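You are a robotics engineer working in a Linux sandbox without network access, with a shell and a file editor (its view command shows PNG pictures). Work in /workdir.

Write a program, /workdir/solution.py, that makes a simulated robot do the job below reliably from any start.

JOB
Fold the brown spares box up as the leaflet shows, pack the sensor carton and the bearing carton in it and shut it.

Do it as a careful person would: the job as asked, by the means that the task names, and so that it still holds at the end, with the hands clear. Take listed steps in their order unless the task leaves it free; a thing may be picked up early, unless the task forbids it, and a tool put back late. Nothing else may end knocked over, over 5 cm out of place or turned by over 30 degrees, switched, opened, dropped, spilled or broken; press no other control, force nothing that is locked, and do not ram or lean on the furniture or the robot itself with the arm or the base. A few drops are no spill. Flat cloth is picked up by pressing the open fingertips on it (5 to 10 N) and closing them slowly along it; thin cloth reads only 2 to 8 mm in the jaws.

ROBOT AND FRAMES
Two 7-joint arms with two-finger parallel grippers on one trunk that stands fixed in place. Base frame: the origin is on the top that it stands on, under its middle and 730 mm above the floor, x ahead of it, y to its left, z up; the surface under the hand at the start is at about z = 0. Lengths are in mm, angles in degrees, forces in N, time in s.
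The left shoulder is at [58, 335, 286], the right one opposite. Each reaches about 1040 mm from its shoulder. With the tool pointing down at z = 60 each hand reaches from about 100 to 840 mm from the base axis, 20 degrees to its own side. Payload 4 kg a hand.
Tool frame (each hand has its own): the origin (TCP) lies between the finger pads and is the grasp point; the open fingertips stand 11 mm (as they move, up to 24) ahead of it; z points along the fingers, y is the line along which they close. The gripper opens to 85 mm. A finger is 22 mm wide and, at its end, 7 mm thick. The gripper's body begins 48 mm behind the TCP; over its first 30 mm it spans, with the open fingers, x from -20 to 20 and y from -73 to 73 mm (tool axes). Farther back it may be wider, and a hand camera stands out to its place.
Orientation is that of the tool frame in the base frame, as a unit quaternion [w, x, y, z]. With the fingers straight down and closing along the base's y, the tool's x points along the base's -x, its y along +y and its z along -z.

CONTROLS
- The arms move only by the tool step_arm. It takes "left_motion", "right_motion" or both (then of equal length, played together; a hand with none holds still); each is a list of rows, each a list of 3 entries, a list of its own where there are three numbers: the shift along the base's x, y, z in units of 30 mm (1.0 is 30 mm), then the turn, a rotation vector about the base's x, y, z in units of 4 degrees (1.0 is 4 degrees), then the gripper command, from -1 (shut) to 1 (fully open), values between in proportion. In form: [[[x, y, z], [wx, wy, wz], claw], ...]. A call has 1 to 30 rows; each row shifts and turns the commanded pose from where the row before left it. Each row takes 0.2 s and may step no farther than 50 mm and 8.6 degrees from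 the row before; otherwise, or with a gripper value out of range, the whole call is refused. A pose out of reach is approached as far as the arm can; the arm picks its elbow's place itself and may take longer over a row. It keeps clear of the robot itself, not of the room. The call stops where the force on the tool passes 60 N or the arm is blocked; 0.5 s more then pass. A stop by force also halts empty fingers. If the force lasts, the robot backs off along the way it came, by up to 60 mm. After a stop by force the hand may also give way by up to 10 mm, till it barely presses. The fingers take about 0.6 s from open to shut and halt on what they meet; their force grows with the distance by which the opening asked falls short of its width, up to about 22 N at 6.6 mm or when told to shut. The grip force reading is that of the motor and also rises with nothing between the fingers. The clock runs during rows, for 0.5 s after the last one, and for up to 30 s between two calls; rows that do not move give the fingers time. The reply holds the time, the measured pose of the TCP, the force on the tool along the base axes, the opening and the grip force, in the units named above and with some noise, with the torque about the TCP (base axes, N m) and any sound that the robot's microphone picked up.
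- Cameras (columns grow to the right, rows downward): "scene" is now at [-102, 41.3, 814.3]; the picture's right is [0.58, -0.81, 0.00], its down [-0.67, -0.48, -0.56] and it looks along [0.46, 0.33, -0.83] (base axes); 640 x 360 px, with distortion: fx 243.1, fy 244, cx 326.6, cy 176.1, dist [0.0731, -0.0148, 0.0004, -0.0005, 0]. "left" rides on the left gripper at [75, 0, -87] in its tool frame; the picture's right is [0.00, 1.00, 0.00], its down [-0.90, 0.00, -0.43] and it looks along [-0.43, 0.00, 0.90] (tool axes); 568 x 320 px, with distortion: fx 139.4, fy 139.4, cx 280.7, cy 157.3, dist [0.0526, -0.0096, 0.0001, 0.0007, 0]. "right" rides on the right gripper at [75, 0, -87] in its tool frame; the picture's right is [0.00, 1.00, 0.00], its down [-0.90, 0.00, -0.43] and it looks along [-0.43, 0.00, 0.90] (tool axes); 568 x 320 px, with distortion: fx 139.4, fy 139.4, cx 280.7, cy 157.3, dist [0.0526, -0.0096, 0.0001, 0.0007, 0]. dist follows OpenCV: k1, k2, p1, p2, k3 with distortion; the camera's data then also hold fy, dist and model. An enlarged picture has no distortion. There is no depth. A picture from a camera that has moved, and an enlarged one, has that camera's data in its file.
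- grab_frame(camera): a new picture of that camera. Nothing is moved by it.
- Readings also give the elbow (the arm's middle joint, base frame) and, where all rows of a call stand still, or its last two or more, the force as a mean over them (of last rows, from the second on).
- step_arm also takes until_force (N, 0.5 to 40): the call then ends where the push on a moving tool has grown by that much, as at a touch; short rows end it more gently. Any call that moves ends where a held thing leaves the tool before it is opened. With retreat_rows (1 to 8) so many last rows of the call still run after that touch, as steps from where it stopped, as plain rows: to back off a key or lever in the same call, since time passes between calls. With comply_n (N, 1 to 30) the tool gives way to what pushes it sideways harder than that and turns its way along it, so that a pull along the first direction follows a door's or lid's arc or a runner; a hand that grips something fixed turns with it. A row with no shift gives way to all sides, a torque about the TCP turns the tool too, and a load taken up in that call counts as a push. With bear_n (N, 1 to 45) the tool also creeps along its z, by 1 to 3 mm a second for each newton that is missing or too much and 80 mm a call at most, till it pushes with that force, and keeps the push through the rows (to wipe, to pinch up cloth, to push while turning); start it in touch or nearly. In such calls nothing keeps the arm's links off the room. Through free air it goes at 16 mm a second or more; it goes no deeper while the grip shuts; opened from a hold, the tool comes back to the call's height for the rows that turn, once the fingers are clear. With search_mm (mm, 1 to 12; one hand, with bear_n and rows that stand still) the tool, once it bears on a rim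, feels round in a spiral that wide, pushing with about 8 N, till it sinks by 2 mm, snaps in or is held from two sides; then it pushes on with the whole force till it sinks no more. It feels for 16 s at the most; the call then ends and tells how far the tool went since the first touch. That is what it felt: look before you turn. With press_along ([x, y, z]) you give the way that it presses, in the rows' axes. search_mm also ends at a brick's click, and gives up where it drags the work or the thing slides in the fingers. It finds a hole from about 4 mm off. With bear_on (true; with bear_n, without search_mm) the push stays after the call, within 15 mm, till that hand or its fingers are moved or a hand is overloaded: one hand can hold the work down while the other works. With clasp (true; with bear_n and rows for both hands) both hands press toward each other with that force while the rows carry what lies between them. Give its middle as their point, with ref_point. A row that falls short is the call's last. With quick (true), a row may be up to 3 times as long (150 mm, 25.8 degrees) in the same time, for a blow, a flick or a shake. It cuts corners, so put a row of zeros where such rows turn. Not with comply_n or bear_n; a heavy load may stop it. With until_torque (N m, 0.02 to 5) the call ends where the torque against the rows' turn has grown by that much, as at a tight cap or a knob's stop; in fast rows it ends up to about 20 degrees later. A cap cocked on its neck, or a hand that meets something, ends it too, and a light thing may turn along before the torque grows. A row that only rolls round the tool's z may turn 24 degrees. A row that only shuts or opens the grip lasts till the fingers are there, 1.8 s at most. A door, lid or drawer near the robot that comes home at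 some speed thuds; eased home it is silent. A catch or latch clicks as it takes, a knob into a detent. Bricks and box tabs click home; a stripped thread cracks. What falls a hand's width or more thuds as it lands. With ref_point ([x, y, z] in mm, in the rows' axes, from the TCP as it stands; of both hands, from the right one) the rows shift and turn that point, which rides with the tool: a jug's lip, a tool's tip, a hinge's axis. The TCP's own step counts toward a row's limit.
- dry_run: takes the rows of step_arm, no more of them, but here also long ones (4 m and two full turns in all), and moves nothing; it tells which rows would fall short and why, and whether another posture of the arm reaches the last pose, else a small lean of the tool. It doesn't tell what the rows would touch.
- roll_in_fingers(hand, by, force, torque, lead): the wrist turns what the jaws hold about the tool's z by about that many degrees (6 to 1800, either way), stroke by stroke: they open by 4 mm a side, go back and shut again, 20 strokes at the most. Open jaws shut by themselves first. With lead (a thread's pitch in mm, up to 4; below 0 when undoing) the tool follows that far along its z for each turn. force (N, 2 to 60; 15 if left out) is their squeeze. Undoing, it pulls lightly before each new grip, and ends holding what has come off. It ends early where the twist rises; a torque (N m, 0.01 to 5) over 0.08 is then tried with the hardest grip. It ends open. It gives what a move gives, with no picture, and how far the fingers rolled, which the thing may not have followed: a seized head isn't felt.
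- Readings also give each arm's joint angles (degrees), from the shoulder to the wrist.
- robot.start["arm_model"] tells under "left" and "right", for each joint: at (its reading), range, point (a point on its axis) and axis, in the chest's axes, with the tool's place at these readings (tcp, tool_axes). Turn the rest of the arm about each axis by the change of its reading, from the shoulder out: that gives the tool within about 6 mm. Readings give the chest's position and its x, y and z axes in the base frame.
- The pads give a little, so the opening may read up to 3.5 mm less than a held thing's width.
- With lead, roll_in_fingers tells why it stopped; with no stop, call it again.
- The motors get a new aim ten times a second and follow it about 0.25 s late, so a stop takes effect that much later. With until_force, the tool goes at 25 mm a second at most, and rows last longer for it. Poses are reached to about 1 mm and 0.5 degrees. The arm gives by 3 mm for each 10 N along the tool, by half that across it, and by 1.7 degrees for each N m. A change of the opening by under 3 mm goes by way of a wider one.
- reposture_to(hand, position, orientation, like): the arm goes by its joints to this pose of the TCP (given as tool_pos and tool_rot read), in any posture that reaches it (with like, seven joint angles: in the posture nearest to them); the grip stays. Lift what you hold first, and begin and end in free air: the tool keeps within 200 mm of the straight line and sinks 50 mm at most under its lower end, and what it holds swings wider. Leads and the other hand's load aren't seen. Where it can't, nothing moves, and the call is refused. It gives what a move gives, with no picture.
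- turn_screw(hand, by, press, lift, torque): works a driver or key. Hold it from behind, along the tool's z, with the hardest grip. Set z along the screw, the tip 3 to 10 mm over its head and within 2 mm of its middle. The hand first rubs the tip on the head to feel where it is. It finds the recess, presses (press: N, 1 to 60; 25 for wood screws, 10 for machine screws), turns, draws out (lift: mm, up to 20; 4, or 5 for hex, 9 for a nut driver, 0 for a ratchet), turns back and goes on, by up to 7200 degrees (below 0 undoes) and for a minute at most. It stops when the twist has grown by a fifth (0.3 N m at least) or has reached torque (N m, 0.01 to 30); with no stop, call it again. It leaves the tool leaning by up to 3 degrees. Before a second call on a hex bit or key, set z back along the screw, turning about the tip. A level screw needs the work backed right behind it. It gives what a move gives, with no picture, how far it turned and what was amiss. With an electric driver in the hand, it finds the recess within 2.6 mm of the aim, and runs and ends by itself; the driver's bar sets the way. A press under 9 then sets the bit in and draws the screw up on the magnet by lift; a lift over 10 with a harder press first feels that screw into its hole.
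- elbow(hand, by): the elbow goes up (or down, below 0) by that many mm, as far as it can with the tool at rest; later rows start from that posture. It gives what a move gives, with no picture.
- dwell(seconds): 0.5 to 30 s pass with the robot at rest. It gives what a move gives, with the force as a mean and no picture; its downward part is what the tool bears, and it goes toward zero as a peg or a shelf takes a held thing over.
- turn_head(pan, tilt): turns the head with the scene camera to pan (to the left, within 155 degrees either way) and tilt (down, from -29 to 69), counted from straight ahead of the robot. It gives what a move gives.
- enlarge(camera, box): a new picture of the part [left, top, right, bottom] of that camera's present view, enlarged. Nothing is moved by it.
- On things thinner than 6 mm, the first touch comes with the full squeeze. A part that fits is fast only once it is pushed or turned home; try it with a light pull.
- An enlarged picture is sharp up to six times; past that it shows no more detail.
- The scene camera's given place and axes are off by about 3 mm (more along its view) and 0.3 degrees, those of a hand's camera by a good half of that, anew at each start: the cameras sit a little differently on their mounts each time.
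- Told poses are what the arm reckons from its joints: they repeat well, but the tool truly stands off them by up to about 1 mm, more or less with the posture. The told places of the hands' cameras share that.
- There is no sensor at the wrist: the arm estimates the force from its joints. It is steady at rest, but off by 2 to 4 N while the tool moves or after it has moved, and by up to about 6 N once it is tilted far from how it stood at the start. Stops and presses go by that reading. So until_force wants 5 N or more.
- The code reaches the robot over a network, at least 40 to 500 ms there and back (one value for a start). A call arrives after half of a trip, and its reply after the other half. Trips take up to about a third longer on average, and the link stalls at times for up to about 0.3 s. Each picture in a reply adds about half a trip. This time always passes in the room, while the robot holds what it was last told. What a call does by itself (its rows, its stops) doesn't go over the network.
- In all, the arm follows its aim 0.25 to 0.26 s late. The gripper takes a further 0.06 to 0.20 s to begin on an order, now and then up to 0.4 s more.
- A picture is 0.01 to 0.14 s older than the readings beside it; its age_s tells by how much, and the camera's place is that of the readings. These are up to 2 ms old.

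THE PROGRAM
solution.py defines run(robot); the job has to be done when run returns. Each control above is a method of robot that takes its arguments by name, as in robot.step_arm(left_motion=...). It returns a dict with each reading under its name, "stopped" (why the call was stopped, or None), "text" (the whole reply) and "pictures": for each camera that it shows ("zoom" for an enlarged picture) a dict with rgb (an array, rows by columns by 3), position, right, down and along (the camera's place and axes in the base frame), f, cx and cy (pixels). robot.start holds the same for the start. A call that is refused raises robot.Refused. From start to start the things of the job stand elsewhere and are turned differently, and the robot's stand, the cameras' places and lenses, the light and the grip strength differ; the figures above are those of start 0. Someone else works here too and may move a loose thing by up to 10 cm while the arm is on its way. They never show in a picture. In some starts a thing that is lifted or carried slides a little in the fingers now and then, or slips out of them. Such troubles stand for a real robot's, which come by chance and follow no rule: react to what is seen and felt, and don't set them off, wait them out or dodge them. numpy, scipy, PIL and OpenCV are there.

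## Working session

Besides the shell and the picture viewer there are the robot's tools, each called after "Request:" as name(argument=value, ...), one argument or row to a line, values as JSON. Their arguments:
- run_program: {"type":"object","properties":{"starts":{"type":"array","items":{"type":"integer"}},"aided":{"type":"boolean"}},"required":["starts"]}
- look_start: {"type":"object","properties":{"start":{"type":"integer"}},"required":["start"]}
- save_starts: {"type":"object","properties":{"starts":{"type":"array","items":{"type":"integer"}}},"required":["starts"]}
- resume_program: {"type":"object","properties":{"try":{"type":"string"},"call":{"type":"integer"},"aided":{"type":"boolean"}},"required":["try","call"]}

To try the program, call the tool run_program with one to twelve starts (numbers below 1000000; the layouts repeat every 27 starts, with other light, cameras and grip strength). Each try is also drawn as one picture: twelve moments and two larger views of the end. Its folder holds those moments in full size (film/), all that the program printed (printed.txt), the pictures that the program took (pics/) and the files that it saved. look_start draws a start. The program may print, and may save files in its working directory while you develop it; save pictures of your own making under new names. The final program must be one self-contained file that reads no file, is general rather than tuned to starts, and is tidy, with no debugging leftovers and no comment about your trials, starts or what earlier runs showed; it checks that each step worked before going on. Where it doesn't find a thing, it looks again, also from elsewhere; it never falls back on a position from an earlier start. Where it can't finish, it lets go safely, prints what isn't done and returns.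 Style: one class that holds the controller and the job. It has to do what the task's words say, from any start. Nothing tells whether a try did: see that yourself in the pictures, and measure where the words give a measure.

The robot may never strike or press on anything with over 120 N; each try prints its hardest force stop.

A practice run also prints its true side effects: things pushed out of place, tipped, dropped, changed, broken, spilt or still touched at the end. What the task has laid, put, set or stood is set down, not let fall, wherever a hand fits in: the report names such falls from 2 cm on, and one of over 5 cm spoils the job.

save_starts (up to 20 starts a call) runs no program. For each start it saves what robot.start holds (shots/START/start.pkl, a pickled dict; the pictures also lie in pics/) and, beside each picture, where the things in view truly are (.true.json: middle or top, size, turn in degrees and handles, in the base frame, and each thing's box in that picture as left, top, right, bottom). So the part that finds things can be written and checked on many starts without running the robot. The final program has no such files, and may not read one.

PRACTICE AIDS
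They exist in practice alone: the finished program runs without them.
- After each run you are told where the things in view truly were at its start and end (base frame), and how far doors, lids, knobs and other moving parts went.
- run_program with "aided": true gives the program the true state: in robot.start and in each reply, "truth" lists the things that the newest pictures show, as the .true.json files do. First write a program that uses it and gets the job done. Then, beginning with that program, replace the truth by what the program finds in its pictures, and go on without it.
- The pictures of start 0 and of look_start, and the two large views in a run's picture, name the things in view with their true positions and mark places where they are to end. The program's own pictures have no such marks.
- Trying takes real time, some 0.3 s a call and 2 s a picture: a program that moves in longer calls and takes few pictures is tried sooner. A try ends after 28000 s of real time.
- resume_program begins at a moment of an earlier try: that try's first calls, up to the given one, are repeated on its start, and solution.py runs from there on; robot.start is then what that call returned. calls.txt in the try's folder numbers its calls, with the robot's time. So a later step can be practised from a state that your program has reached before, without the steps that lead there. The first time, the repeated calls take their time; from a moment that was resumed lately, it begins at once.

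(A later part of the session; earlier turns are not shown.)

```bash
cd /workdir && sed -n 1,420p dev/parts/c_job.py
```

```text
class BoxPacker:
    """The controller of the two arms and the job. A goal is (TCP, tool axes, opening); None keeps a part."""

    def __init__(self, robot):
        self.robot = robot
        self.reading = robot.start
        self.aim = {hand: self.measured(hand) for hand in HANDS}
        self.opening = {hand: float(np.clip(self.reading[f'{hand}_gripper_width'], 0, OPEN)) for hand in HANDS}
        self.pressing = None            # the hand that bears on the box
        self.carrying = None            # the carton in the left hand
        self.heard = ''
        self.camera_offset = {hand: np.zeros(3) for hand in HANDS}
        self.balances = {hand: [] for hand in HANDS}
        self.box = None                 # x, y, yaw
        self.angles = {name: 0.0 for name in PANELS}
        self.table_edge = None
        self.cartons = {}               # name: x, y, yaw where it was last seen
        self.room = None

    def run(self):
        steps = [('lay the blank straight', self.lay_blank),
                 ('fold the sides up', self.fold_sides),
                 ('fold the front ears in', self.fold_front_ears),
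                 ('roll the front wall in', self.fold_front),
                 ('fold the back ears in', self.fold_back_ears),
                 ('crease the wings and the flap', self.crease_lid),
                 ('raise the back wall', self.raise_back_wall),
                 *((f'pack the {name}', lambda name=name: self.pack(name)) for name in CARTONS),
                 ('shut the lid', self.shut)]
        for index, (_, step) in enumerate(steps):
            try:
                step()
            except (RuntimeError, self.robot.Refused) as trouble:
                self.let_go()
                print(f'Stopped: {trouble}. Not done: {", ".join(name for name, _ in steps[index:])}.')
                return
        print('The box is folded, packed and shut.')

    # ------------------------------------------------------------ controller

    def call(self, control, **arguments):
        reply = getattr(self.robot, control)(**arguments)
        if 'left_tool_pos' in reply:
            self.reading = reply
        self.heard += ''.join(line for line in reply['text'].splitlines() if line.startswith('heard'))
        return reply

    def measured(self, hand):
        w, x, y, z = self.reading[f'{hand}_tool_rot']
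        return np.array(self.reading[f'{hand}_tool_pos']), Rotation.from_quat([x, y, z, w]).as_matrix()

    def width(self, hand):
        return self.reading[f'{hand}_gripper_width']

    def force(self, hand):
        """The force on the tool along the box's axes."""
        return np.array(self.reading[f'{hand}_force']) @ turn(UP, self.box[2])

    def tip(self, hand, contact):
        """Where a point of the tool is in the box frame."""
        position, axes = self.measured(hand)
        return unplace(self.box, position + axes @ contact)

    def at(self, point, axes, contact=None, opening=None):
        """As touching(), with the point and the axes in the box frame."""
        return touching(place(self.box, point), turn(UP, self.box[2]) @ axes, contact, opening)

    def waypoints(self, hand, path, step, twist):
        """The path in full goals that lie step mm and twist degrees apart at most."""
        way = [(*self.aim[hand], self.opening[hand])]
        for goal in path:
            start, start_axes, _ = way[-1]
            end, end_axes, opening = (old if new is None else new for old, new in zip(way[-1], goal))
            spin = Rotation.from_matrix(end_axes @ start_axes.T).as_rotvec(degrees=True)
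            count = int(np.ceil(max(1, np.linalg.norm(end - start) / step, np.linalg.norm(spin) / twist) - 1e-6))
            way += [(start + (end - start) * share, turn(spin, share) @ start_axes, opening)
                    for share in np.arange(1, count + 1) / count]
        return way[1:]

    def row_to(self, hand, position, axes, opening):
        shift = position - self.aim[hand][0]
        spin = Rotation.from_matrix(axes @ self.aim[hand][1].T).as_rotvec(degrees=True)
        self.aim[hand], self.opening[hand] = (position, axes), opening
        return [(shift / 30).tolist(), (spin / 4).tolist(), float(2 * opening / OPEN - 1)]

    def move(self, paths, step=45, twist=8.3, **options):
        """Plays the hands' paths together. False if a push or the arm's reach cut them short."""
        ways = {hand: self.waypoints(hand, path, step, twist) for hand, path in paths.items()}
        count = max(map(len, ways.values()))
        ways = {hand: way + way[-1:] * (count - len(way)) for hand, way in ways.items()}
        for first in range(0, count, 30):
            rows = {f'{hand}_motion': [self.row_to(hand, *goal) for goal in way[first:first + 30]]
                    for hand, way in ways.items()}
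            reply = self.call('step_arm', **rows, **options)
            if reply['stopped'] or 'is now the measured one' in reply['text'] or 'out of reach' in reply['text']:
                self.aim.update({hand: self.measured(hand) for hand in ways})
                slip = re.search(r'row (\d+).*left the tool', reply['text'])
                rest = {hand: way[first + int(slip[1]) - 1:] for hand, way in ways.items()} if slip else None
                return bool(slip) and not self.carrying and self.move(rest, step, twist, **options)
        return True

    def go(self, hand, *path, **options):
        return self.move({hand: path}, **options)

    def shift(self, hand, by, **options):
        """Moves the hand along the box's axes."""
        return self.go(hand, (self.aim[hand][0] + turn(UP, self.box[2]) @ by, None, None), **options)

    def grip(self, hand, opening):
        self.go(hand, *[(None, None, opening)] * 4)

    def wait(self, seconds):
        self.call('dwell', seconds=seconds)

    def route(self, hand, goal, height):
        """Up to a height, across, and down to the goal, never turning the camera past the arm's own column."""
        (start, start_axes), (end, end_axes, opening) = self.aim[hand], goal
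        ends = []
        for position, axes in ((start, start_axes), (end, end_axes)):
            outward = azimuth(position - SHOULDER[hand])
            camera, lean = camera_and_lean(axes)
            ends.append(np.array([*position[:2], max(position[2], height), outward + wrap(camera - outward), *lean]))
        change = ends[1] - ends[0]
        count = int(np.ceil(max(1, np.linalg.norm(change[:3]) / 44, np.linalg.norm(change[3:]) / 8)))
        across = [(way[:3], attitude(way[3], way[4:]), opening) for way in np.linspace(*ends, count + 1)[1:]]
        return [(ends[0][:3], None, None)] * int(start[2] < height) + across + [goal] * int(end[2] < height)

    def travel(self, goals, height=100):
        """Takes the hands through free air to their goals."""
        if self.pressing in goals:
            self.release()
        if not self.move({hand: self.route(hand, goal, height) for hand, goal in goals.items()}):
            raise RuntimeError(f'the {" and the ".join(goals)} hand could not get to its place')

    def bear(self, hand, force):
        """Presses down and keeps the push up while the other hand works."""
        self.call('step_arm', **{f'{hand}_motion': [self.row_to(hand, *self.aim[hand], self.opening[hand])] * 3},
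                  bear_n=force, bear_on=True, press_along=[0, 0, -1])
        self.pressing = hand

    def release(self, by=(0, 0, 44)):
        hand, self.pressing = self.pressing, None
        self.aim[hand] = self.measured(hand)
        self.shift(hand, by)
        self.aim[hand] = self.measured(hand)

    def let_go(self):
        """Sets down what is held and takes both hands up."""
        try:
            if self.carrying:
                self.shift('left', [0, 0, -self.aim['left'][0][2]], step=5, until_force=7)
            for hand in HANDS:
                self.aim[hand] = self.measured(hand)
                if self.width(hand) > 1.5:
                    self.grip(hand, min(OPEN, self.width(hand) + 15))
                self.go(hand, (self.aim[hand][0] + 100 * UP, None, None), step=20)
        except self.robot.Refused:
            print('The hands could not be taken clear.')

    # --------------------------------------------------------------- looking

    def view(self, camera):
        picture = self.call('grab_frame', camera=camera)['pictures'][camera]
        return make_view(picture, self.camera_offset[camera], self.balances[camera])

    def close_view(self, camera, whole, point, radius):
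        """An enlarged view of what lies within a radius of a point."""
        half = radius * np.linalg.norm(np.cross(whole.matrix[0], whole.axes[2])) / np.linalg.norm(point - whole.position)
        frame = np.clip(project(whole, point) + [[-half], [half]], 0, whole.card.shape[::-1])
        picture = self.call('enlarge', camera=camera, box=frame.astype(int).ravel().tolist())['pictures']['zoom']
        return make_view(picture, self.camera_offset[camera], self.balances[camera])

    def fit(self, views, guesses=({},)):
        """Measures the box and takes the guess at its hinges that best explains the views. None if it isn't there."""
        results = [fit_box(views, self.box, {**self.angles, **guess}) for guess in guesses]
        choice = np.argmax([sum(np.nansum(silhouette(view, result.pose, result.angles) * (view.card - 0.5))
                                for view in views) for result in results])
        if results[choice].share < 0.55:
            return None
        self.box, self.angles = results[choice].pose, {**self.angles, **guesses[choice]}
        return results[choice]

    def search(self, views, area, yaws, guesses=({},)):
        """Looks for the box all over an area."""
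        last = self.box
        x, y, yaw = search_box(views, self.angles, area, yaws, 12)
        self.box = search_box(views, self.angles, (x - 12, x + 12, y - 12, y + 12), yaw + np.arange(-6, 7, 1.5), 3)
        result = self.fit(views, guesses)
        if not result:
            self.box = last
        return result

    def look(self, hand, guesses=({},), height=150):
        """Measures the box from that hand's side. The hand ends out of the other one's way."""
        for u, v, rise in ((0, 0, 0), (25, -50, 50), (10, 20, 100)):
            spot = [SIGN[hand] * (155 + u) - 35, self.box[0] - 335 + v, height + rise]
            self.travel({hand: self.at(spot, attitude(0), [0, 0, 0], 0)}, height)
            views = [self.view(hand)]
            x, y, yaw = self.box
            result = self.fit(views, guesses) or self.search(
                views, (x - 132, x + 132, y - 132, y + 132), yaw + np.arange(-36, 37, 6), guesses)
            if result:
                return result
        raise RuntimeError('the box is not where it should be, or not in the shape it should have')

    def survey(self):
        """Finds the flat blank, the table's edge and the things to keep away from."""
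        for x, y, height in ((320, 300, 340), (370, 240, 380), (280, 360, 300)):
            self.travel({hand: (np.array([x, y + 180. * sign, height]), attitude(0), 0) for hand, sign in SIGN.items()}, 150)
            views = [self.view(hand) for hand in HANDS]
            self.table_edge = self.table_edge or find_table_edge(views)
            if self.table_edge and (self.box is not None and self.fit(views)
                                    or self.search(views, (120, 520, 20, 580), np.arange(0, 360, 6))):
                close = self.close_view('left', views[0], np.array([290, 520, 0]), 240)
                cartons = {name: find_carton(close, name) for name in CARTONS}
                self.cartons.update({name: carton.pose for name, carton in cartons.items() if carton})
                self.room = map_room(views, self.table_edge, self.cartons)
                if len(self.cartons) == len(CARTONS):
                    return
        if self.room is None:
            raise RuntimeError('the flat blank or the edge of the table is not to be seen')

    def calibrate(self, hand):
        """Finds how the hand's camera sits on its mount, from views of the blank a quarter turn apart."""
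        self.travel({OTHER[hand]: self.at([-260 * SIGN[hand], 0, 200], attitude(0), [0, 0, 0], 0)})
        views = []
        for camera in (-180, -90, 0) if hand == 'left' else (90, -90, 0):
            self.travel({hand: self.at([0, 10, 150], attitude(camera), [0, 0, 0], 0)})
            views.append(self.view(hand))
        result = fit_box(views, self.box, self.angles, play=2)
        if result.share > 0.55:
            self.camera_offset[hand] += result.offset
        self.look(hand)

    # -------------------------------------------------------- moving the box

    def crowding(self, poses, outline, margin):
        """For each pose, how badly the outline runs into other things."""
        return (np.fmax(0, margin - sample(self.room, map_cells(place(poses, outline)))) ** 2).sum(1) / 100

    def best_place(self, usual, x_range, wrists, margin=42):
        """The pose nearest to the usual one with room all round and the wrists' extreme places within reach."""
        poses = np.stack(np.meshgrid(np.arange(x_range[0], x_range[1] + 1, 5), usual[1] + np.arange(-120, 121, 5),
                                     usual[2] + np.arange(-12, 16, 3)), -1).reshape(-1, 3)
        cost = (((poses - usual) / [30, 30, 6]) ** 2).sum(1) + self.crowding(poses, footprint(self.angles, 0), margin)
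        for hand, point in wrists:
            wrist = place(poses, [[*point, 0]])[:, 0, :2]
            radius = {name: np.linalg.norm(wrist - SHOULDER[name][:2], axis=1) for name in HANDS}
            lacks = [WRIST_NEAREST - radius[hand], radius[hand] - WRIST_FARTHEST,
                     COLUMN_CLEARANCE - radius[OTHER[hand]], CLEAR_OF_MAST - wrist[:, 0]]
            cost += (np.maximum(0, lacks) ** 2).sum(0)
        return poses[cost.argmin()]

    def plan_drag(self, goal):
        """Poses along a curve to the goal that sweeps the blank past the other things."""
        share = np.linspace(0, 1, 25)[:, None]
        straight = self.box + share * [*(goal - self.box)[:2], wrap(goal[2] - self.box[2])]
        outline = footprint(self.angles, 0)

        def cost(poses):
            overhang = np.maximum(0, poses[:, 0] + 65 - self.table_edge).sum()
            return self.crowding(poses, outline, 12).sum() + 10 * overhang + abs(poses - straight).max() / 10

        return min((straight + 4 * share * (1 - share) * bulge
                    for bulge in table_grid(-60, 60, -75, 75, 15).reshape(-1, 3)), key=cost)

    def drag(self, poses):
        """Slides the blank a part of the way under two fingertips. These go farther, since they slip on it."""
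        self.box = poses[abs(poses[:, 2] - poses[0, 2]) <= 24][-1]
        change = (self.box - poses[0]) * DRAG_GAIN
        start = np.array([*poses[0, :2], -change[2] / 2])
        count = int(max(np.hypot(*change[:2]), 2 * abs(change[2])) // 6) + 2
        paths = {hand: [on_card(hand, place(pose, [0, 105 * sign, 0])) for pose in np.linspace(start, start + change, count)]
                 for hand, sign in SIGN.items()}
        self.travel({hand: (path[0][0] + 15 * UP, *path[0][1:]) for hand, path in paths.items()})
        if self.move({hand: path[:1] for hand, path in paths.items()}, step=4):
            self.move({hand: path[1:] for hand, path in paths.items()})

    def free_blank(self):
        """Draws the blank out from under a thing while the nearer hand pins that down. False if nothing is on it."""
        outline = place(self.box, footprint(self.angles, 0))
        depth = np.fmax(0, -sample(self.room, map_cells(outline[None]))[0])
        if depth.max() < 16:
            return False
        centre, covered = place(self.box, [0, 0, 0]), outline[depth.argmax()]
        away = (centre - covered) / np.linalg.norm(centre - covered)
        hand = 'right' if away[1] > 0 else 'left'
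        pin = covered - 25 * away + 30 * UP
        path = [on_card(OTHER[hand], centre + away * way) for way in np.arange(0, depth.max() + 45, 5)]
        self.travel({hand: touching(pin, attitude(0, reachable_lean(hand, pin)), opening=0),
                     OTHER[hand]: (path[0][0] + 15 * UP, *path[0][1:])})
        self.bear(hand, 15)
        self.go(OTHER[hand], *path, step=5)
        self.release()
        return True

    def lay_blank(self):
        """Brings the blank between the arms, with its front panels jutting over the table's edge."""
        for _ in range(18):
            self.survey()
            if self.free_blank():
                continue
            x = max(350, self.table_edge - 125)
            goal = self.best_place((x, 250, 90), (x, x), [('left', (10, -346))])
            if abs(self.box[0] - goal[0]) < 6 and abs(self.box[1] - goal[1]) < 8 and abs(wrap(self.box[2] - goal[2])) < 4:
                self.box[2] = wrap(self.box[2])
                self.calibrate('left')
                self.calibrate('right')
                return
            self.drag(self.plan_drag(goal))
        raise RuntimeError('the blank does not follow the fingers')

    def hold(self, hand, u, v, lean=None, camera=0):
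        """Pins the box down with one fingertip. The other hand measures it before and after."""
        axes = attitude(camera, (20 * SIGN[hand], 0) if lean is None else lean)
        for _ in range(3):
            self.look(OTHER[hand])
            self.travel({hand: self.at([u, v, 12], axes, opening=0)})
            self.bear(hand, 28)
            self.look(OTHER[hand])
            if np.linalg.norm(self.tip(hand, [0, 0, finger_length(0)]) - [u, v, 5]) < 10:
                return
            self.release()
        raise RuntimeError('the box could not be pinned down')

    def pinch(self, u=20):
        """Takes the front wall between the left fingers. False unless it is as thick as a rolled wall."""
        self.travel({'left': self.at([u, -63, 28], attitude(0, (10, 0)), opening=30)}, 90)
        self.grip('left', 0)
        self.box[:2] += (turn(UP, self.box[2]) @ V)[:2] * (self.tip('left', [0, 0, 0])[1] + 63)
        return 7 < self.width('left') < 12.5

    def unpinch(self):
        self.grip('left', 30)
        self.shift('left', [0, 0, 44])

    def slide_to(self, goal):
        """Slides the box by its front wall, which the left hand keeps hold of."""
        self.look('right')
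        for _ in range(3):
            self.look('left')
            if self.pinch():
                position, axes = self.aim['left']
                end = place(goal, unplace(self.box, position)), turn(UP, goal[2] - self.box[2]) @ axes, None
                if self.go('left', end, step=10, twist=3):
                    self.box = np.array(goal, float)
                    self.look('right')
                    if np.linalg.norm(self.box - goal) < 6:
                        return
            self.unpinch()
        raise RuntimeError('the box could not be moved by its front wall')

    # --------------------------------------------------------------- folding

    def bite(self, hand, hinge, outward, length, axes):
        """Lifts a flat panel by the friction of a finger on its edge. Gives how far out the edge was felt."""
        contact = toe(axes, outward)

        def on_table(distance, height=-1.2):
            return self.at(hinge + outward * distance + UP * height, axes, contact, 0)

        self.travel({hand: on_table(length + 9, 8)})
        for deeper in range(3):
            self.go(hand, on_table(length + 8), on_table(length + 2), on_table(length - 7 - deeper), step=4)
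            felt = (self.tip(hand, contact) - hinge) @ outward + CARD / 2 - length
            self.go(hand, *[on_table(felt + length * cos(angle) - 8.5 - deeper + angle / 12, length * sin(angle) - 1.2)
                            for angle in (*np.arange(0, 20, 1.5), *np.arange(20, 36, 3))], step=5)
            lifted = self.force(hand) @ outward > 3.5
            if lifted:
                self.wait(1)
            self.shift(hand, outward * (length * (1 - cos(35)) + 10), step=15)
            if lifted:
                return felt
            self.go(hand, on_table(length + 9, 8))
        return None

    def sweep(self, hand, hinge, outward, length, axes, end):
        """Pushes a lifted panel over to an angle and holds it there till the crease has set."""
        contact = toe(axes, outward)

        def ray(angle):
            return outward * cos(angle) + UP * sin(angle)

        def behind(angle):
            lean = np.interp(angle, [25, 80], [0, 20])
            overlap = np.interp(angle, [45, 90, 110, 140], [length * sin(12), length / 3, length / 3, 9])
            point = (hinge + UP * CARD / 2 + length * ray(angle) + CARD / 2 * ray(angle - 90)
                     - overlap * ray(max(angle, 90 - lean)) - outward * np.interp(angle, [12, 60], [3.5, 0]))
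            return self.at(point, turn(np.cross(UP, outward), lean) @ axes, contact)

        self.travel({hand: self.at(hinge + outward * (length + 9) + UP * 8, axes, contact, 0)},
                    0 if self.aim[hand][0][2] < 80 else 100)
        self.go(hand, self.at(hinge + outward * (length + 8) - UP * 1.2, axes, contact), step=12)
        self.go(hand, *map(behind, (*range(12, 40, 4), *np.linspace(40, min(end, 135), 14))), step=8)
        if end > 135:
            self.go(hand, *map(behind, range(142, end + 1, 7)), step=3)
        self.wait(5)
        self.go(hand, *map(behind, np.linspace(end, min(105, end - 45), 5)), step=15)
        self.shift(hand, outward * 35 + UP * 10, step=15)

    def fold(self, hand, name, middle, length, axes, end, folded):
        """Folds a panel that lies on the table. Folded tells where the hinges then come to rest."""
        hinge, outward = np.array([*middle, 0.]), PANELS[name][2]
        for attempt in range(4):
            felt = self.bite(hand, hinge, outward, length, axes) if self.angles[name] < 25 else 0
            if felt is not None or attempt:
                self.sweep(hand, hinge + outward * (felt or 0), outward, length, axes, end)
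            self.look(hand, [{name: 0}, {name: 30}, folded])
            if self.angles[name] == folded[name]:
                return
        raise RuntimeError(f'the {name} does not stay up')

    def fold_sides(self):
        """Each side is bent right over, so that it springs back to upright. That splays its ears."""
        for hand, sign in SIGN.items():
            self.hold(OTHER[hand], -32 * sign, 0)
            self.fold(hand, f'{hand} side', (86.3 * sign, 0), 48, attitude(0), 170,
                      {f'{hand} side': 94, f'{hand} front ear': -43, f'{hand} back ear': -43})

    def fold_ear(self, hand, end, height, lean):
```

```bash
cd /workdir && sed -n 420,730p dev/parts/c_job.py
```

```text
    def fold_ear(self, hand, end, height, lean):
        """Sweeps an ear round the corner of its side and well past square."""
        name = f'{hand} {end} ear'
        out, ahead = U * SIGN[hand], PANELS[name][2]

        def behind(angle):
            along, normal = ahead * cos(angle) - out * sin(angle), out * cos(angle) + ahead * sin(angle)
            gap = CARD / 2 + 8 * abs(sin(angle)) + 10 * abs(cos(angle))
            return self.at(out * 86.3 + ahead * 63 + UP * height + along * 30 + normal * gap, attitude(0, lean), opening=0)

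        for _ in range(3):
            self.travel({hand: behind(-65)}, 85)
            self.go(hand, *map(behind, range(-50, 141, 10)), step=10)
            self.wait(4)
            self.go(hand, *map(behind, range(140, 59, -20)), (behind(60)[0] + 55 * UP, None, None), step=15)
            self.look(hand, [{name: angle} for angle in (-43, 84)])
            if self.angles[name] == 84:
                self.angles[f'{hand} side'] = 90
                return
        raise RuntimeError(f'the {name} does not stay in')

    def square_side(self, hand):
        """Pushes a side in till its front ear lies on the floor of the box."""
        sign = SIGN[hand]

        def outside(angle):
            return self.at([sign * (87.8 + 34 * cos(angle)), -20, 35], attitude(0, (5 * sign, 0)),
                           [-FINGER_HALF_WIDTH * sign, 0, finger_length(0)], 0)

        self.travel({hand: outside(62)}, 85)
        self.go(hand, outside(93), outside(93), outside(62), step=4)

    def fold_front_ears(self):
        for hand in reversed(HANDS):
            if self.pressing != OTHER[hand]:
                self.hold(OTHER[hand], -32 * SIGN[hand], 0)
            self.fold_ear(hand, 'front', 8, (7 * SIGN[hand], -7))
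            self.square_side(hand)

    def roll_front(self):
        """With the inner wall's edge between the open jaws, rolls the three front panels up and over."""
        def jaws(v, z, lean, opening):
            axes = attitude(0, (0, -lean))
            return self.at([10, v, z], axes, [0, np.sign(axes[1, 1]) * opening / 2, finger_length(opening)], opening)

        self.travel({'left': jaws(-181, 25, 27, 50)})
        self.go('left', jaws(-181, -22, 27, 50), jaws(-158, -22, 31, 50), step=15)
        for way in ((-152, 5, 33, 50), (-140, 22, 33, 50), (-117, 45, 36, 50), (-92, 64, 42, 50), (-68, 74, 48, 50),
                    (-45, 72, 48, 50), (-32, 58, 38, 47), (-28, 42, 22, 44), (-34, 26, 8, 35), (-39, 14, 0, 29),
                    (-43, 11, 0, 25), (-55, 11, 0, 10)):
            self.go('left', jaws(*way), step=8, twist=3)

    def lock_front(self):
        """Squeezes the wall while lifting it, so that its tabs clear the floor, then presses them home."""
        self.grip('left', 0)
        for _ in range(8):
            self.shift('left', [0, -0.9, 2])
            if self.width('left') < 11:
                break
        squeezed = self.width('left') < 12.5
        self.go('left', self.at([10, -63, 8], attitude(0)), step=2.5)
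        self.grip('left', 25)
        self.shift('left', [0, 0, 60])
        if squeezed:
            self.travel({'left': self.at([10, -59, 58], attitude(0), opening=0)}, 0)
            self.go('left', *[self.at([10, -59, 40], attitude(0))] * 3, step=3)
            self.shift('left', [0, 0, 44])

    def fold_front(self):
        """Only its tabs keep the front wall rolled: without them it springs open."""
        self.hold('right', -10, 30, (-10, 20), 90)
        rolled = False
        for _ in range(4):
            if rolled:
                self.travel({'left': self.at([10, -56, 11], attitude(0), opening=45)})
            else:
                self.heard = ''
                self.roll_front()
            self.lock_front()
            self.look('left', [dict.fromkeys(FRONT_ROLLED, 0), FRONT_SPRUNG, FRONT_ROLLED])
            stayed, rolled = rolled, FRONT_ROLLED.items() <= self.angles.items()
            if rolled and (stayed or 'click' in self.heard):
                return
        raise RuntimeError('the tabs of the front wall do not hold')

    def fold_back_ears(self):
        wrists = [('left', (115, 69)), ('left', (110, 50)), ('right', (-40, 345))]
        self.slide_to(self.best_place((400, 245, 92), (self.table_edge - 125, self.table_edge - 55), wrists))
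        self.unpinch()
        for hand in reversed(HANDS):
            self.hold(OTHER[hand], -32 * SIGN[hand], -15)
            self.fold_ear(hand, 'back', 14, (10, -8) if hand == 'left' else (-7, 7))

    def crease_lid(self):
        """The flap is left short of square: its spring against the front wall keeps the lid shut."""
        self.hold('right', -35, 150)
        self.fold('left', 'left wing', (82, 172), 40, attitude(0, (0, -18)), 177, {'left wing': 101})
        self.hold('left', 25, 135, (15, -15))
        self.fold('right', 'right wing', (-82, 185), 40, attitude(0), 177, {'right wing': 101})
        self.hold('left', -25, 140, (20, -20))
        self.fold('right', 'flap', (-30, 238), 39, attitude(90), 115, {'flap': 61})

    def lift_lid(self):
        """Breaks the back wall's crease by lifting lid and wall as one, held by a wing."""
        axes = turn(V, 7) @ attitude(90, (0, 35))
        hinge, wing = np.array([-82, 66.5, CARD / 2]), turn(V, 7) @ [0, 108, 31]

        def on_wing(angle, back=0, opening=None):
            swing = turn(U, angle)
            return self.at(hinge + swing @ (wing - axes[:, 2] * back), swing @ axes, [0, 0, 0], opening)

        self.travel({'right': on_wing(0, 45, 36)}, 110)
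        self.go('right', on_wing(0), step=15)
        self.grip('right', 0)
        lifted = self.width('right') > 1.5 and self.go('right', *map(on_wing, range(3, 60, 3)))
        if lifted:
            self.wait(3)
        self.grip('right', 30)
        position, tool = self.aim['right']
        self.go('right', (position - 45 * tool[:, 2], None, None))

    def behind_lid(self, wall):
        """The right finger under the lid's far edge, with the lid in line with the back wall."""
        axes = attitude(90, (-10, np.interp(wall, [10, 45], [19, 25])))
        point = on_lid(-30, wall, 0, 124.5) - 25 * np.array([0, sin(25), cos(25)])
        if wall == 0:
            point = [-30, 251, 8]
        return self.at(point, axes, toe(axes, V), 0)

    def against_lid(self, wall, lid, along, lean=25, share=0, opening=0):
        """The right finger on the lid's outside. With share the hand turns from side-on to closing along V."""
        axes = attitude(90 - 90 * share, (12 * share - 12, lean))
        normal = np.array([0, sin(wall + lid), -cos(wall + lid)])
        facing = np.clip(20 * normal @ axes, -1, 1)
        contact = [-FINGER_HALF_WIDTH * facing[0], -(6 + opening / 2) * facing[1], finger_length(opening)]
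        return self.at(on_lid(20 * share - 30, wall, lid, along), axes, contact, opening)

    def raise_back_wall(self):
        wrists = [('right', (-86, 358)), ('right', (20, 294))]
        self.slide_to(self.best_place((385, 255, 105), (self.table_edge - 135, self.table_edge - 70), wrists, 15))
        for _ in range(4):
            if not self.angles['back wall']:
                self.lift_lid()
            else:
                self.travel({'right': self.behind_lid(0)}, 170)
                self.go('right', *map(self.behind_lid, range(10, 66, 5)), step=10)
                self.go('right', self.against_lid(75, 5, 90), self.against_lid(85, 8, 75), self.against_lid(93, 12, 60), step=8)
                self.wait(5)
                self.go('right', self.against_lid(75, 0, 85), *map(self.behind_lid, range(60, 19, -10)), step=15)
            self.look('right', [{'back wall': angle} for angle in (0, 15, 25, 37, 45, 53)], 220)
            if self.angles['back wall'] > 30:
                self.unpinch()
                return
        raise RuntimeError('the back wall does not stay up')

    # --------------------------------------------------------------- packing

    def in_box(self, pose, margin):
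        u, v, _ = unplace(self.box, np.array([pose[0], pose[1], 0]))
        return abs(u) < 85 + margin and abs(v) < 62 + margin

    def locate(self, name):
        """Measures a carton from straight above, after finding it from farther up if need be."""
        overviews = [(320, 480, 340), (330, 330, 280), (220, 600, 260), (400, 200, 280)]
        for _ in range(10):
            near = self.cartons.pop(name, None)
            if near is not None:
                outward = near[:2] - SHOULDER['left'][:2]
                spot = SHOULDER['left'][:2] + outward * max(1, 240 / np.linalg.norm(outward))
                axes = attitude(azimuth(outward), reachable_lean('left', spot - 20 * outward / np.linalg.norm(outward)))
                self.travel({'left': touching([*spot, 245], axes, CAMERA, OPEN)}, 130)
                view = self.close_view('left', self.view('left'), np.array([*near[:2], 20]), 110)
            elif overviews:
                spot = np.array(overviews.pop(0), float)
                self.travel({'left': (spot, attitude(0), 0)}, 200)
                view = self.close_view('left', self.view('left'), spot * [1, 1, 0], 0.7 * spot[2])
            else:
                break
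            carton = find_carton(view, name, CARD if near is not None and self.in_box(near, 0) else 0)
            if carton:
                self.cartons[name] = carton.pose
                if near is not None and carton.misfit < 9 and np.linalg.norm((carton.pose - near)[:2]) < 15:
                    return carton.pose
        raise RuntimeError(f'the {name} is not to be seen')

    def pick(self, name, pose):
        """Grips a carton across its length. False if it has been moved or the grip missed."""
        length = CARTONS[name][0]
        outward = azimuth(pose[:2] - SHOULDER['left'][:2])
        camera = outward + (pose[2] - outward) % 180 - 90
        cramped = np.linalg.norm(pose[:2] - SHOULDER['left'][:2]) < WRIST_NEAREST
        axes = attitude(camera, reachable_lean('left', pose[:2]) if cramped else (0, 0))
        opening = min(OPEN, length + 20)
        height = 5 + CARD * self.in_box(pose, 0) + abs(axes[2, :2]) @ [FINGER_HALF_WIDTH, opening / 2]

        def over(rise):
            return touching([*pose[:2], height + rise], axes, [0, 0, finger_length(length - 6)], opening)

        self.travel({'left': over(55)}, 110)
        again = find_carton(self.close_view('left', self.view('left'), np.array([*pose[:2], 20]), 120), name)
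        if again and np.linalg.norm((again.pose - pose)[:2]) > 12:
            self.cartons[name] = again.pose
            return False
        self.go('left', over(25), step=15)
        if self.go('left', over(0), step=5, until_force=10):
            self.grip('left', 0)
            if abs(self.width('left') - length + 1.5) < 5:
                if not cramped:
                    self.carrying = name
                    return True
                ahead = np.sqrt((WRIST_NEAREST + 15) ** 2 - (pose[1] - SHOULDER['left'][1]) ** 2)
                self.go('left', (self.aim['left'][0] + U * (SHOULDER['left'][0] + ahead - pose[0]), None, None), step=10)
            self.grip('left', opening)
        self.shift('left', [0, 0, 60])
        return False

    def put(self, name):
        """Carries the carton low to the box, lifts it over the side and sets it down on the floor."""
        length, _, _, _, v = CARTONS[name]
        axes, level = attitude(-90), self.aim['left'][0][2]
        start = unplace(self.box, self.aim['left'][0])
        legs = [(self.at([0, v, level + 66], axes, [0, 0, 0]), level + 66)]
        if start[0] > 200:
            legs.insert(0, (self.at([195, np.clip(start[1], -40, 60), level + 36], axes, [0, 0, 0]), level + 36))
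        for goal, height in legs:
            if not self.go('left', *self.route('left', goal, height), step=25) or self.width('left') < length - 10:
                break
        else:
            self.shift('left', [0, 0, -40], step=10)
            self.shift('left', [0, 0, -30], step=3, until_force=7)
        if self.width('left') > length - 10 and self.aim['left'][0][2] > level + 30:
            raise RuntimeError(f'the way of the {name} is blocked')
        self.grip('left', min(OPEN, length + 12))
        self.carrying = None
        self.shift('left', [0, 0, 70], step=20)

    def pack(self, name):
        for _ in range(7):
            self.look('left', height=190)
            pose = self.locate(name)
            u, v, _ = unplace(self.box, carton_corners(name, pose)).T
            if abs(u).max() < 76 and -52 < v.min() and v.max() < 57:
                return
            if self.pick(name, pose):
                self.put(name)
                self.cartons[name] = self.measured('left')[0]
        raise RuntimeError(f'the {name} could not be set into the box')

    # -------------------------------------------------------------- shutting

    def astride(self, lid, back=0):
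        """One right finger behind the back wall and the other on the lid."""
        slope = 90 - lid
        axes = attitude(0, (0, slope + np.degrees(np.arcsin((12 * cos(slope) - 1.5 * sin(slope)) / OPEN))))
        return self.at([-10, 68 + back, 38], axes, [0, OPEN / 2 * np.sign(axes[1, 1]), finger_length(OPEN)], OPEN)

    def on_flap(self, lid, flap, along=25, off=CARD / 2):
        """Both left fingertips on the outside of the flap."""
        slope = 90 + lid + flap
        point = on_lid(0, 90, lid, 124.5, 0) + [0, along * cos(slope) + off * sin(slope), along * sin(slope) - off * cos(slope)]
        return self.at(point, attitude(-90, (0, -20)), [-FINGER_HALF_WIDTH, 0, finger_length(OPEN)], OPEN)

    def lower_lid(self):
        """The left hand steadies the box while the right one stands the back wall up and tips the lid forward."""
        self.travel({'left': self.at([0, -61, 62], attitude(-90, (0, -35)), [-FINGER_HALF_WIDTH, 0, finger_length(OPEN)], OPEN)})
        self.bear('left', 12)
        self.look('right', height=220)
        self.travel({'right': self.behind_lid(20)}, 220)
        self.go('right', *map(self.behind_lid, range(25, 66, 5)), step=12)
        self.go('right', *[self.against_lid(*way) for way in ((80, 8, 85), (92, 15, 70), (92, 35, 65, 22), (92, 48, 65, 22))], step=7)
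        self.go('right', *[self.against_lid(91, 48, 65, 22 + 8 * share, share) for share in np.linspace(0, 1, 13)])
        self.go('right', *[self.against_lid(91, 48, 65 + 20 * share, 30, 1, OPEN * share) for share in np.linspace(0, 1, 9)])
        self.go('right', self.astride(52, 6), self.astride(54), step=6, twist=3)
        self.go('right', self.astride(62), twist=2)
        self.release([0, -35, 25])

    def tuck_flap(self):
        """The left hand bends the flap in behind the front wall, and the right one presses the lid home."""
        self.go('left', self.on_flap(62, 55, off=25), self.on_flap(62, 55), step=12)
        self.go('left', *[self.on_flap(62, flap) for flap in range(60, 126, 5)], step=4)
        lids = np.linspace(63, 75, 7)
        self.move({'left': [self.on_flap(lid, 124, 22) for lid in lids], 'right': [self.astride(lid) for lid in lids]})
        self.shift('left', [0, -30, 15], step=6)
        self.shift('left', [40, -20, 60])
        for lid in (80, 85, 90):
            self.go('right', self.astride(lid), self.astride(lid), twist=2)
            if self.force('right')[2] > 15:
                break
        self.wait(5)
        self.go('right', self.astride(74), self.astride(74, 12), step=3, twist=2)
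        self.shift('right', [0, 60, 130], step=15)

    def shut(self):
        states = [{'back wall': 89, 'lid': 92, 'flap': 90, 'left wing': 90, 'right wing': 90}]
        states += [{'back wall': wall, 'lid': lid, 'flap': 60, 'left wing': 95, 'right wing': 95}
                   for wall, lid in ((84, 72), (65, 60), (52, 45), (50, 25), (45, 0))]
        for _ in range(3):
            self.look('left', height=220)
            self.lower_lid()
            self.tuck_flap()
            self.wait(3)
            self.look('right', states, 220)
            angles = self.look('left', states, 220).angles
            if angles['back wall'] + angles['lid'] > 165:
                return
        raise RuntimeError('the lid does not stay shut')


def run(robot):
    BoxPacker(robot).run()
```

```bash
cd /workdir && cat dev/parts/b_vision.py; cat dev/sub.py; ls runs | tail -30
```

```text
# -------------------------------------------------------------------- vision

def project(view, points):
    rays = (points - view.position) @ view.matrix.T
    return rays[..., :2] / np.maximum(rays[..., 2:], 1)


def back_project(view, pixels, height):
    rays = np.pad(pixels, ((0, 0), (0, 1)), constant_values=1) @ np.linalg.inv(view.matrix).T
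    return view.position + rays * (height - view.position[2]) / rays[:, 2:]


def sample(image, pixels):
    """The image at a table of pixel positions, NaN outside it."""
    return cv2.remap(image, pixels.astype(np.float32), None, cv2.INTER_LINEAR, borderValue=np.nan)


def peak(values, width):
    """The most frequent value."""
    bins = np.arange(-1, 2, 0.01)
    counts = np.histogram(values, bins)[0].astype(np.float32)
    return bins[np.argmax(cv2.GaussianBlur(counts[None], (0, 0), width / 0.01))] + 0.005


def make_view(picture, offset, balances):
    """An undistorted picture, with maps of its colours relative to the table's and the card's.

    Balances lists these two colours as the camera has seen them so far; a whole picture adds to it.
    """
    lens = np.array([[picture['f'], 0, picture['cx'] - 0.5],
                     [0, picture.get('fy', picture['f']), picture['cy'] - 0.5], [0, 0, 1]])
    rgb = cv2.undistort(np.asarray(picture['rgb'], np.float32), lens, picture.get('dist'))
    rgb = cv2.GaussianBlur(rgb, (0, 0), 0.6)
    axes = np.array([picture[key] for key in ('right', 'down', 'along')])
    view = SimpleNamespace(position=picture['position'] + offset @ axes, axes=axes, matrix=lens @ axes)
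    red, green, blue = np.log(rgb + 2).transpose(2, 0, 1)
    unknown = np.where(rgb.max(2) < 0.2 * np.percentile(rgb, 95), np.nan, 0).astype(np.float32)
    clipped_red = np.clip((rgb[..., 0] - 230) / 20, 0, 1) * np.maximum(0, blue + 1.65 * (green - blue) - red)
    warmth, greenness = red + clipped_red - blue + unknown, green - (red + blue) / 2 + unknown
    if picture.get('dist') is not None or not balances:
        bench = project(view, table_grid(*BENCH, 4))
        warm, tint = sample(warmth, bench), sample(greenness, bench)
        table = peak(warm[warm < np.nanpercentile(warm, 10) + 0.25], 0.02)
        card = peak(np.append(warm[(warm > table + 0.3) & (warm < table + 0.85)], table + 0.5), 0.03)
        balances.append((table, card, np.nanmedian(tint[abs(warm - table) < 0.1])))
    table, card, tint = np.nanmedian(balances, 0).tolist()
    view.brightness = green + unknown
    view.warmth = (warmth - table) / (card - table)
    view.card = np.clip(np.minimum(view.warmth, (1.9 - view.warmth) / 0.45), 0, 1)
    view.blue = (table - warmth) / 0.3
    view.yellow = np.minimum((greenness - tint - 0.06 * view.warmth) / 0.07, view.warmth / 0.25)
    return view


def silhouette(view, pose, angles, scale=1):
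    mask = np.zeros(np.multiply(view.card.shape, scale), np.uint8)
    for slab in slabs(angles):
        pixels = (project(view, place(pose, slab.reshape(-1, 3))) + 0.5) * scale - 0.5
        cv2.fillConvexPoly(mask, cv2.convexHull(np.round(pixels * 8).astype(np.int32)), 1, shift=3)
    return mask.astype(np.float32)


def search_box(views, angles, area, yaws, step):
    """The pose on a grid at which the panels lie on card and the ring round them does not."""
    inside = np.vstack([slab[1].mean(0) + share * (slab[1] - slab[1].mean(0))
                        for slab in slabs(angles) for share in (0.45, 0.85)])
    ring = footprint(angles, 12)
    weights = np.r_[np.full(len(inside), 1 / len(inside)), np.full(len(ring), -1 / len(ring))]
    centres = table_grid(*area, step).reshape(-1, 1, 3)
    best = (-np.inf, None)
    for yaw in yaws:
        points = centres + place((0, 0, yaw), np.vstack([inside, ring]))
        scores = sum(np.nan_to_num(sample(view.card, project(view, points)) - 0.5) for view in views) @ weights
        best = max(best, (scores.max(), (*centres[scores.argmax(), 0, :2], yaw)), key=lambda entry: entry[0])
    return np.array(best[1])


def edge_weights():
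    """Rows that mix the panels' corners into points along their edges, and into the edges' directions."""
    flat = slabs({})
    corners = np.eye(sum(slab.size // 3 for slab in flat))
    points, directions, first = [], [], 0
    for face in (face for slab in flat for face in slab):
        for i, j in enumerate(np.roll(np.arange(len(face)), -1)):
            count = int(np.linalg.norm(face[j] - face[i]) // 7)
            for share in (np.arange(count) + 0.5) / max(count, 1):
                points.append(corners[first + i] * (1 - share) + corners[first + j] * share)
                directions.append(corners[first + j] - corners[first + i])
        first += len(face)
    return np.array(points), np.array(directions)


EDGE_POINTS, EDGE_DIRECTIONS = edge_weights()


def all_corners(pose, angles):
    return place(pose, np.vstack([slab.reshape(-1, 3) for slab in slabs(angles)]))


def match_outline(view, pose, angles, span):
    """Looks for the card's edge up to span pixels to either side of the expected outline."""
    corners = all_corners(pose, angles)
    points = EDGE_POINTS @ corners
    pixels = project(view, points)
    along = project(view, points + 0.01 * EDGE_DIRECTIONS @ corners) - pixels
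    normals = along[:, ::-1] * [1, -1] / (np.linalg.norm(along, axis=1, keepdims=True) + 1e-9)
    mask = silhouette(view, pose, angles, 4)
    across = np.array([-3.5, -2, -0.5, 0.5, 2, 3.5])[:, None]
    covered = sample(mask, (pixels[:, None] + across * normals[:, None] + 0.5) * 4 - 0.5)
    side = covered[:, :3].sum(1) - covered[:, 3:].sum(1)
    normals *= np.sign(side)[:, None]
    steps = np.arange(-span - 2, span + 2.1, 0.25)
    profile = sample(view.card, np.nan_to_num(pixels[:, None] + steps[:, None] * normals[:, None]))
    seen = (abs(side) > 2.7) & np.isfinite(profile[:, abs(steps) <= 2]).all(1)
    windows = np.lib.stride_tricks.sliding_window_view(profile[seen], 17, axis=1)
    drops = np.nan_to_num(windows[..., :6].mean(2) - windows[..., -6:].mean(2))
    window = windows[np.arange(len(drops)), drops.argmax(1)]
    drop = drops.max(1)
    share = (window.mean(1) - window[:, -6:].mean(1)) / np.maximum(drop, 0.1)
    shift = steps[drops.argmax(1) + 8] + (share - 0.5) * 4.25
    found = (drop > 0.4) & np.isfinite(shift)
    return SimpleNamespace(expected=seen.sum(), weights=EDGE_POINTS[seen][found], normals=normals[seen][found],
                           pixels=(pixels[seen] + shift[:, None] * normals[seen])[found], shift=shift[found])


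def fit_box(views, pose, angles, play=0.01):
    """Fits the pose, the bent hinges and, within its play, the camera's offset to the outline."""
    loose = [name for name, angle in angles.items() if angle and name not in FRONT_ROLLED]
    start = np.array([*pose, 0, 0, 0, *(angles[name] for name in loose)], float)
    spread = np.array([15, 15, 6, play, play, play] + [4] * len(loose))
    values = start

    def unpack(values):
        moved = [SimpleNamespace(position=view.position + values[3:6] @ view.axes, matrix=view.matrix, card=view.card)
                 for view in views]
        return moved, values[:3], {**angles, **dict(zip(loose, values[6:]))}

    def match_all(span):
        moved, *shape = unpack(values)
        return [match_outline(view, *shape, span) for view in moved]

    def residuals(values):
        moved, *shape = unpack(values)
        corners = all_corners(*shape)
        misses = [((project(view, match.weights @ corners) - match.pixels) * match.normals).sum(1)
                  for view, match in zip(moved, matches)]
        return np.concatenate([*misses, (values - start) / spread])

    def loss(squares):
        """Cauchy's loss for the edges, a plain one for the priors."""
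        result = np.array([np.log1p(squares), 1 / (1 + squares), -1 / (1 + squares) ** 2])
        result[0, -len(start):], result[1:, -len(start):] = squares[-len(start):], [[1], [0]]
        return result

    for span in (7, 4, 2):
        matches = match_all(span)
        values = least_squares(residuals, values, loss=loss, f_scale=span / 3, x_scale=spread, max_nfev=10).x
    matches = match_all(2)
    fitting = sum((abs(match.shift) < 1).sum() for match in matches)
    return SimpleNamespace(pose=values[:3], offset=values[3:6], angles=unpack(values)[2],
                           share=fitting / max(sum(match.expected for match in matches), 40))


def find_table_edge(views):
    """The x of the table's front edge: the nearest long step in colour that runs along y."""
    grid = table_grid(300, MAP[1], -150, 650, 2)
    steps = []
    for view in views:
        pixels = project(view, grid)
        light, warmth = sample(view.brightness, pixels), sample(view.warmth, pixels)
        step = np.hypot(light[4:] - light[:-4], 0.5 * (warmth[4:] - warmth[:-4]))
        steps.append(np.where(np.maximum(warmth[4:], warmth[:-4]) < 0.7, step, np.nan))
    steps = np.ma.masked_invalid(np.hstack(steps))
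    profile = np.where(steps.count(1) > 120, np.ma.median(steps, axis=1).filled(0), 0)
    first = np.argmax(profile > 0.4 * profile.max())
    if profile.max() < 4 * np.median(profile):
        return None
    return grid[first + np.argmax(profile[first:first + 6]) + 2, 0, 0]


def map_room(views, edge, cartons):
    """The distance of each cell of the table from the nearest carton or coloured thing, negative inside one."""
    grid = table_grid(*MAP, MAP_STEP)
    taken = np.zeros(grid.shape[:2], np.float32)
    for view in views:
        colour = np.maximum(view.warmth / 1.7, view.blue)
        taken[(sample(colour, project(view, grid)) > 1) & (grid[..., 0] < edge)] = 1
    taken = (cv2.GaussianBlur(taken, (0, 0), 1.5) > 0.4).astype(np.uint8)
    for name, pose in cartons.items():
        cv2.fillConvexPoly(taken, map_cells(carton_corners(name, pose)).round().astype(np.int32), 1)
    return MAP_STEP * (cv2.distanceTransform(1 - taken, cv2.DIST_L2, 5) - cv2.distanceTransform(taken, cv2.DIST_L2, 5))


def has_label(view, top):
    """Whether there is something white in the middle of these corners."""
    pixels = project(view, top.mean(0) + table_grid(-0.3, 0.3, -0.3, 0.3, 0.05)[..., :2] @ (top[[1, 3]] - top[0]))
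    around = project(view, top.mean(0) + np.linspace(1.5, 2.5, 9)[:, None, None] * (top - top.mean(0)))
    light = sample(view.brightness, pixels)
    white = (abs(sample(view.warmth, pixels)) < 0.5) & (light > np.median(np.nan_to_num(sample(view.brightness, around))) - 0.2)
    return white.mean() > 0.25


def find_carton(view, name, floor=0):
    """The labelled patch of the carton's colour that comes nearest to its size, or None.

    A patch is taken both as the top alone and as the top with the sides that face the camera.
    """
    length, width, height, colour, _ = CARTONS[name]
    strength = cv2.resize(np.nan_to_num(getattr(view, colour)), None, fx=3, fy=3)
    found = []
    for level in (0.5, 0.8, 1.2, 1.7, 2.3):
        mask = cv2.morphologyEx((strength > level).astype(np.uint8), cv2.MORPH_CLOSE, np.ones((9, 9), np.uint8))
        for contour in cv2.findContours(mask, cv2.RETR_LIST, cv2.CHAIN_APPROX_SIMPLE)[0]:
            if cv2.contourArea(contour) < 200:
                continue
            top, bottom = (back_project(view, (cv2.convexHull(contour)[:, 0] - 1) / 3, z)[:, :2].astype(np.float32)
                           for z in (floor + height, floor))
            area, common = cv2.intersectConvexConvex(top, bottom)
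            for plan in (top, common) if area > 0 else (top,):
                (x, y), sides, yaw = cv2.minAreaRect(plan)
                misfit = abs(max(sides) - length) + abs(min(sides) - width)
                pose = np.array([x, y, yaw + 90 * (sides[1] > sides[0])])
                if (min(sides) > 0.6 * width and misfit < 45 and 0 < x < MAP[1] and MAP[2] < y < MAP[3]
                        and has_label(view, carton_corners(name, pose) + UP * (floor + height))):
                    found.append(SimpleNamespace(pose=pose, misfit=misfit))
    return min(found, key=lambda carton: carton.misfit, default=None)


def sub(path,*pairs):
    path='/workdir/dev/parts/'+path
    s=open(path).read()
    for a,b in pairs:
        assert s.count(a)==1,(s.count(a),a)
        s=s.replace(a,b)
    open(path,'w').write(s)
031_start11
032_start11
033_start11
034_start11
034_start15
034_start19
034_start7
035_start7
036_start7
037_start0
037_start18
037_start19
037_start23
037_start25
037_start4
037_start6
037_start7
038_start0
038_start18
038_start19
038_start25
038_start5
038_start6
039_start0
040_start0
041_start15
042_start15
043_start15
044_start15
045_start15
```

```bash
cd /workdir; ls shots; ls shots/15/pics; ls runs/045_start15 runs/041_start15; cat runs/041_start15/log.txt | cut -c1-250 | head -40
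```

```text
0
1
10
11
12
13
14
15
16
17
18
19
2
20
21
22
23
24
25
26
3
4
5
6
7
8
9
000_left.json
000_left.png
000_left.true.json
000_right.json
000_right.png
000_right.true.json
000_scene.json
000_scene.png
000_scene.true.json
runs/041_start15:
pics

runs/045_start15:
calls.txt
film
film.png
log.txt
pics
pics.pkl
printed.txt
solution.pycat: runs/041_start15/log.txt: No such file or directory
```

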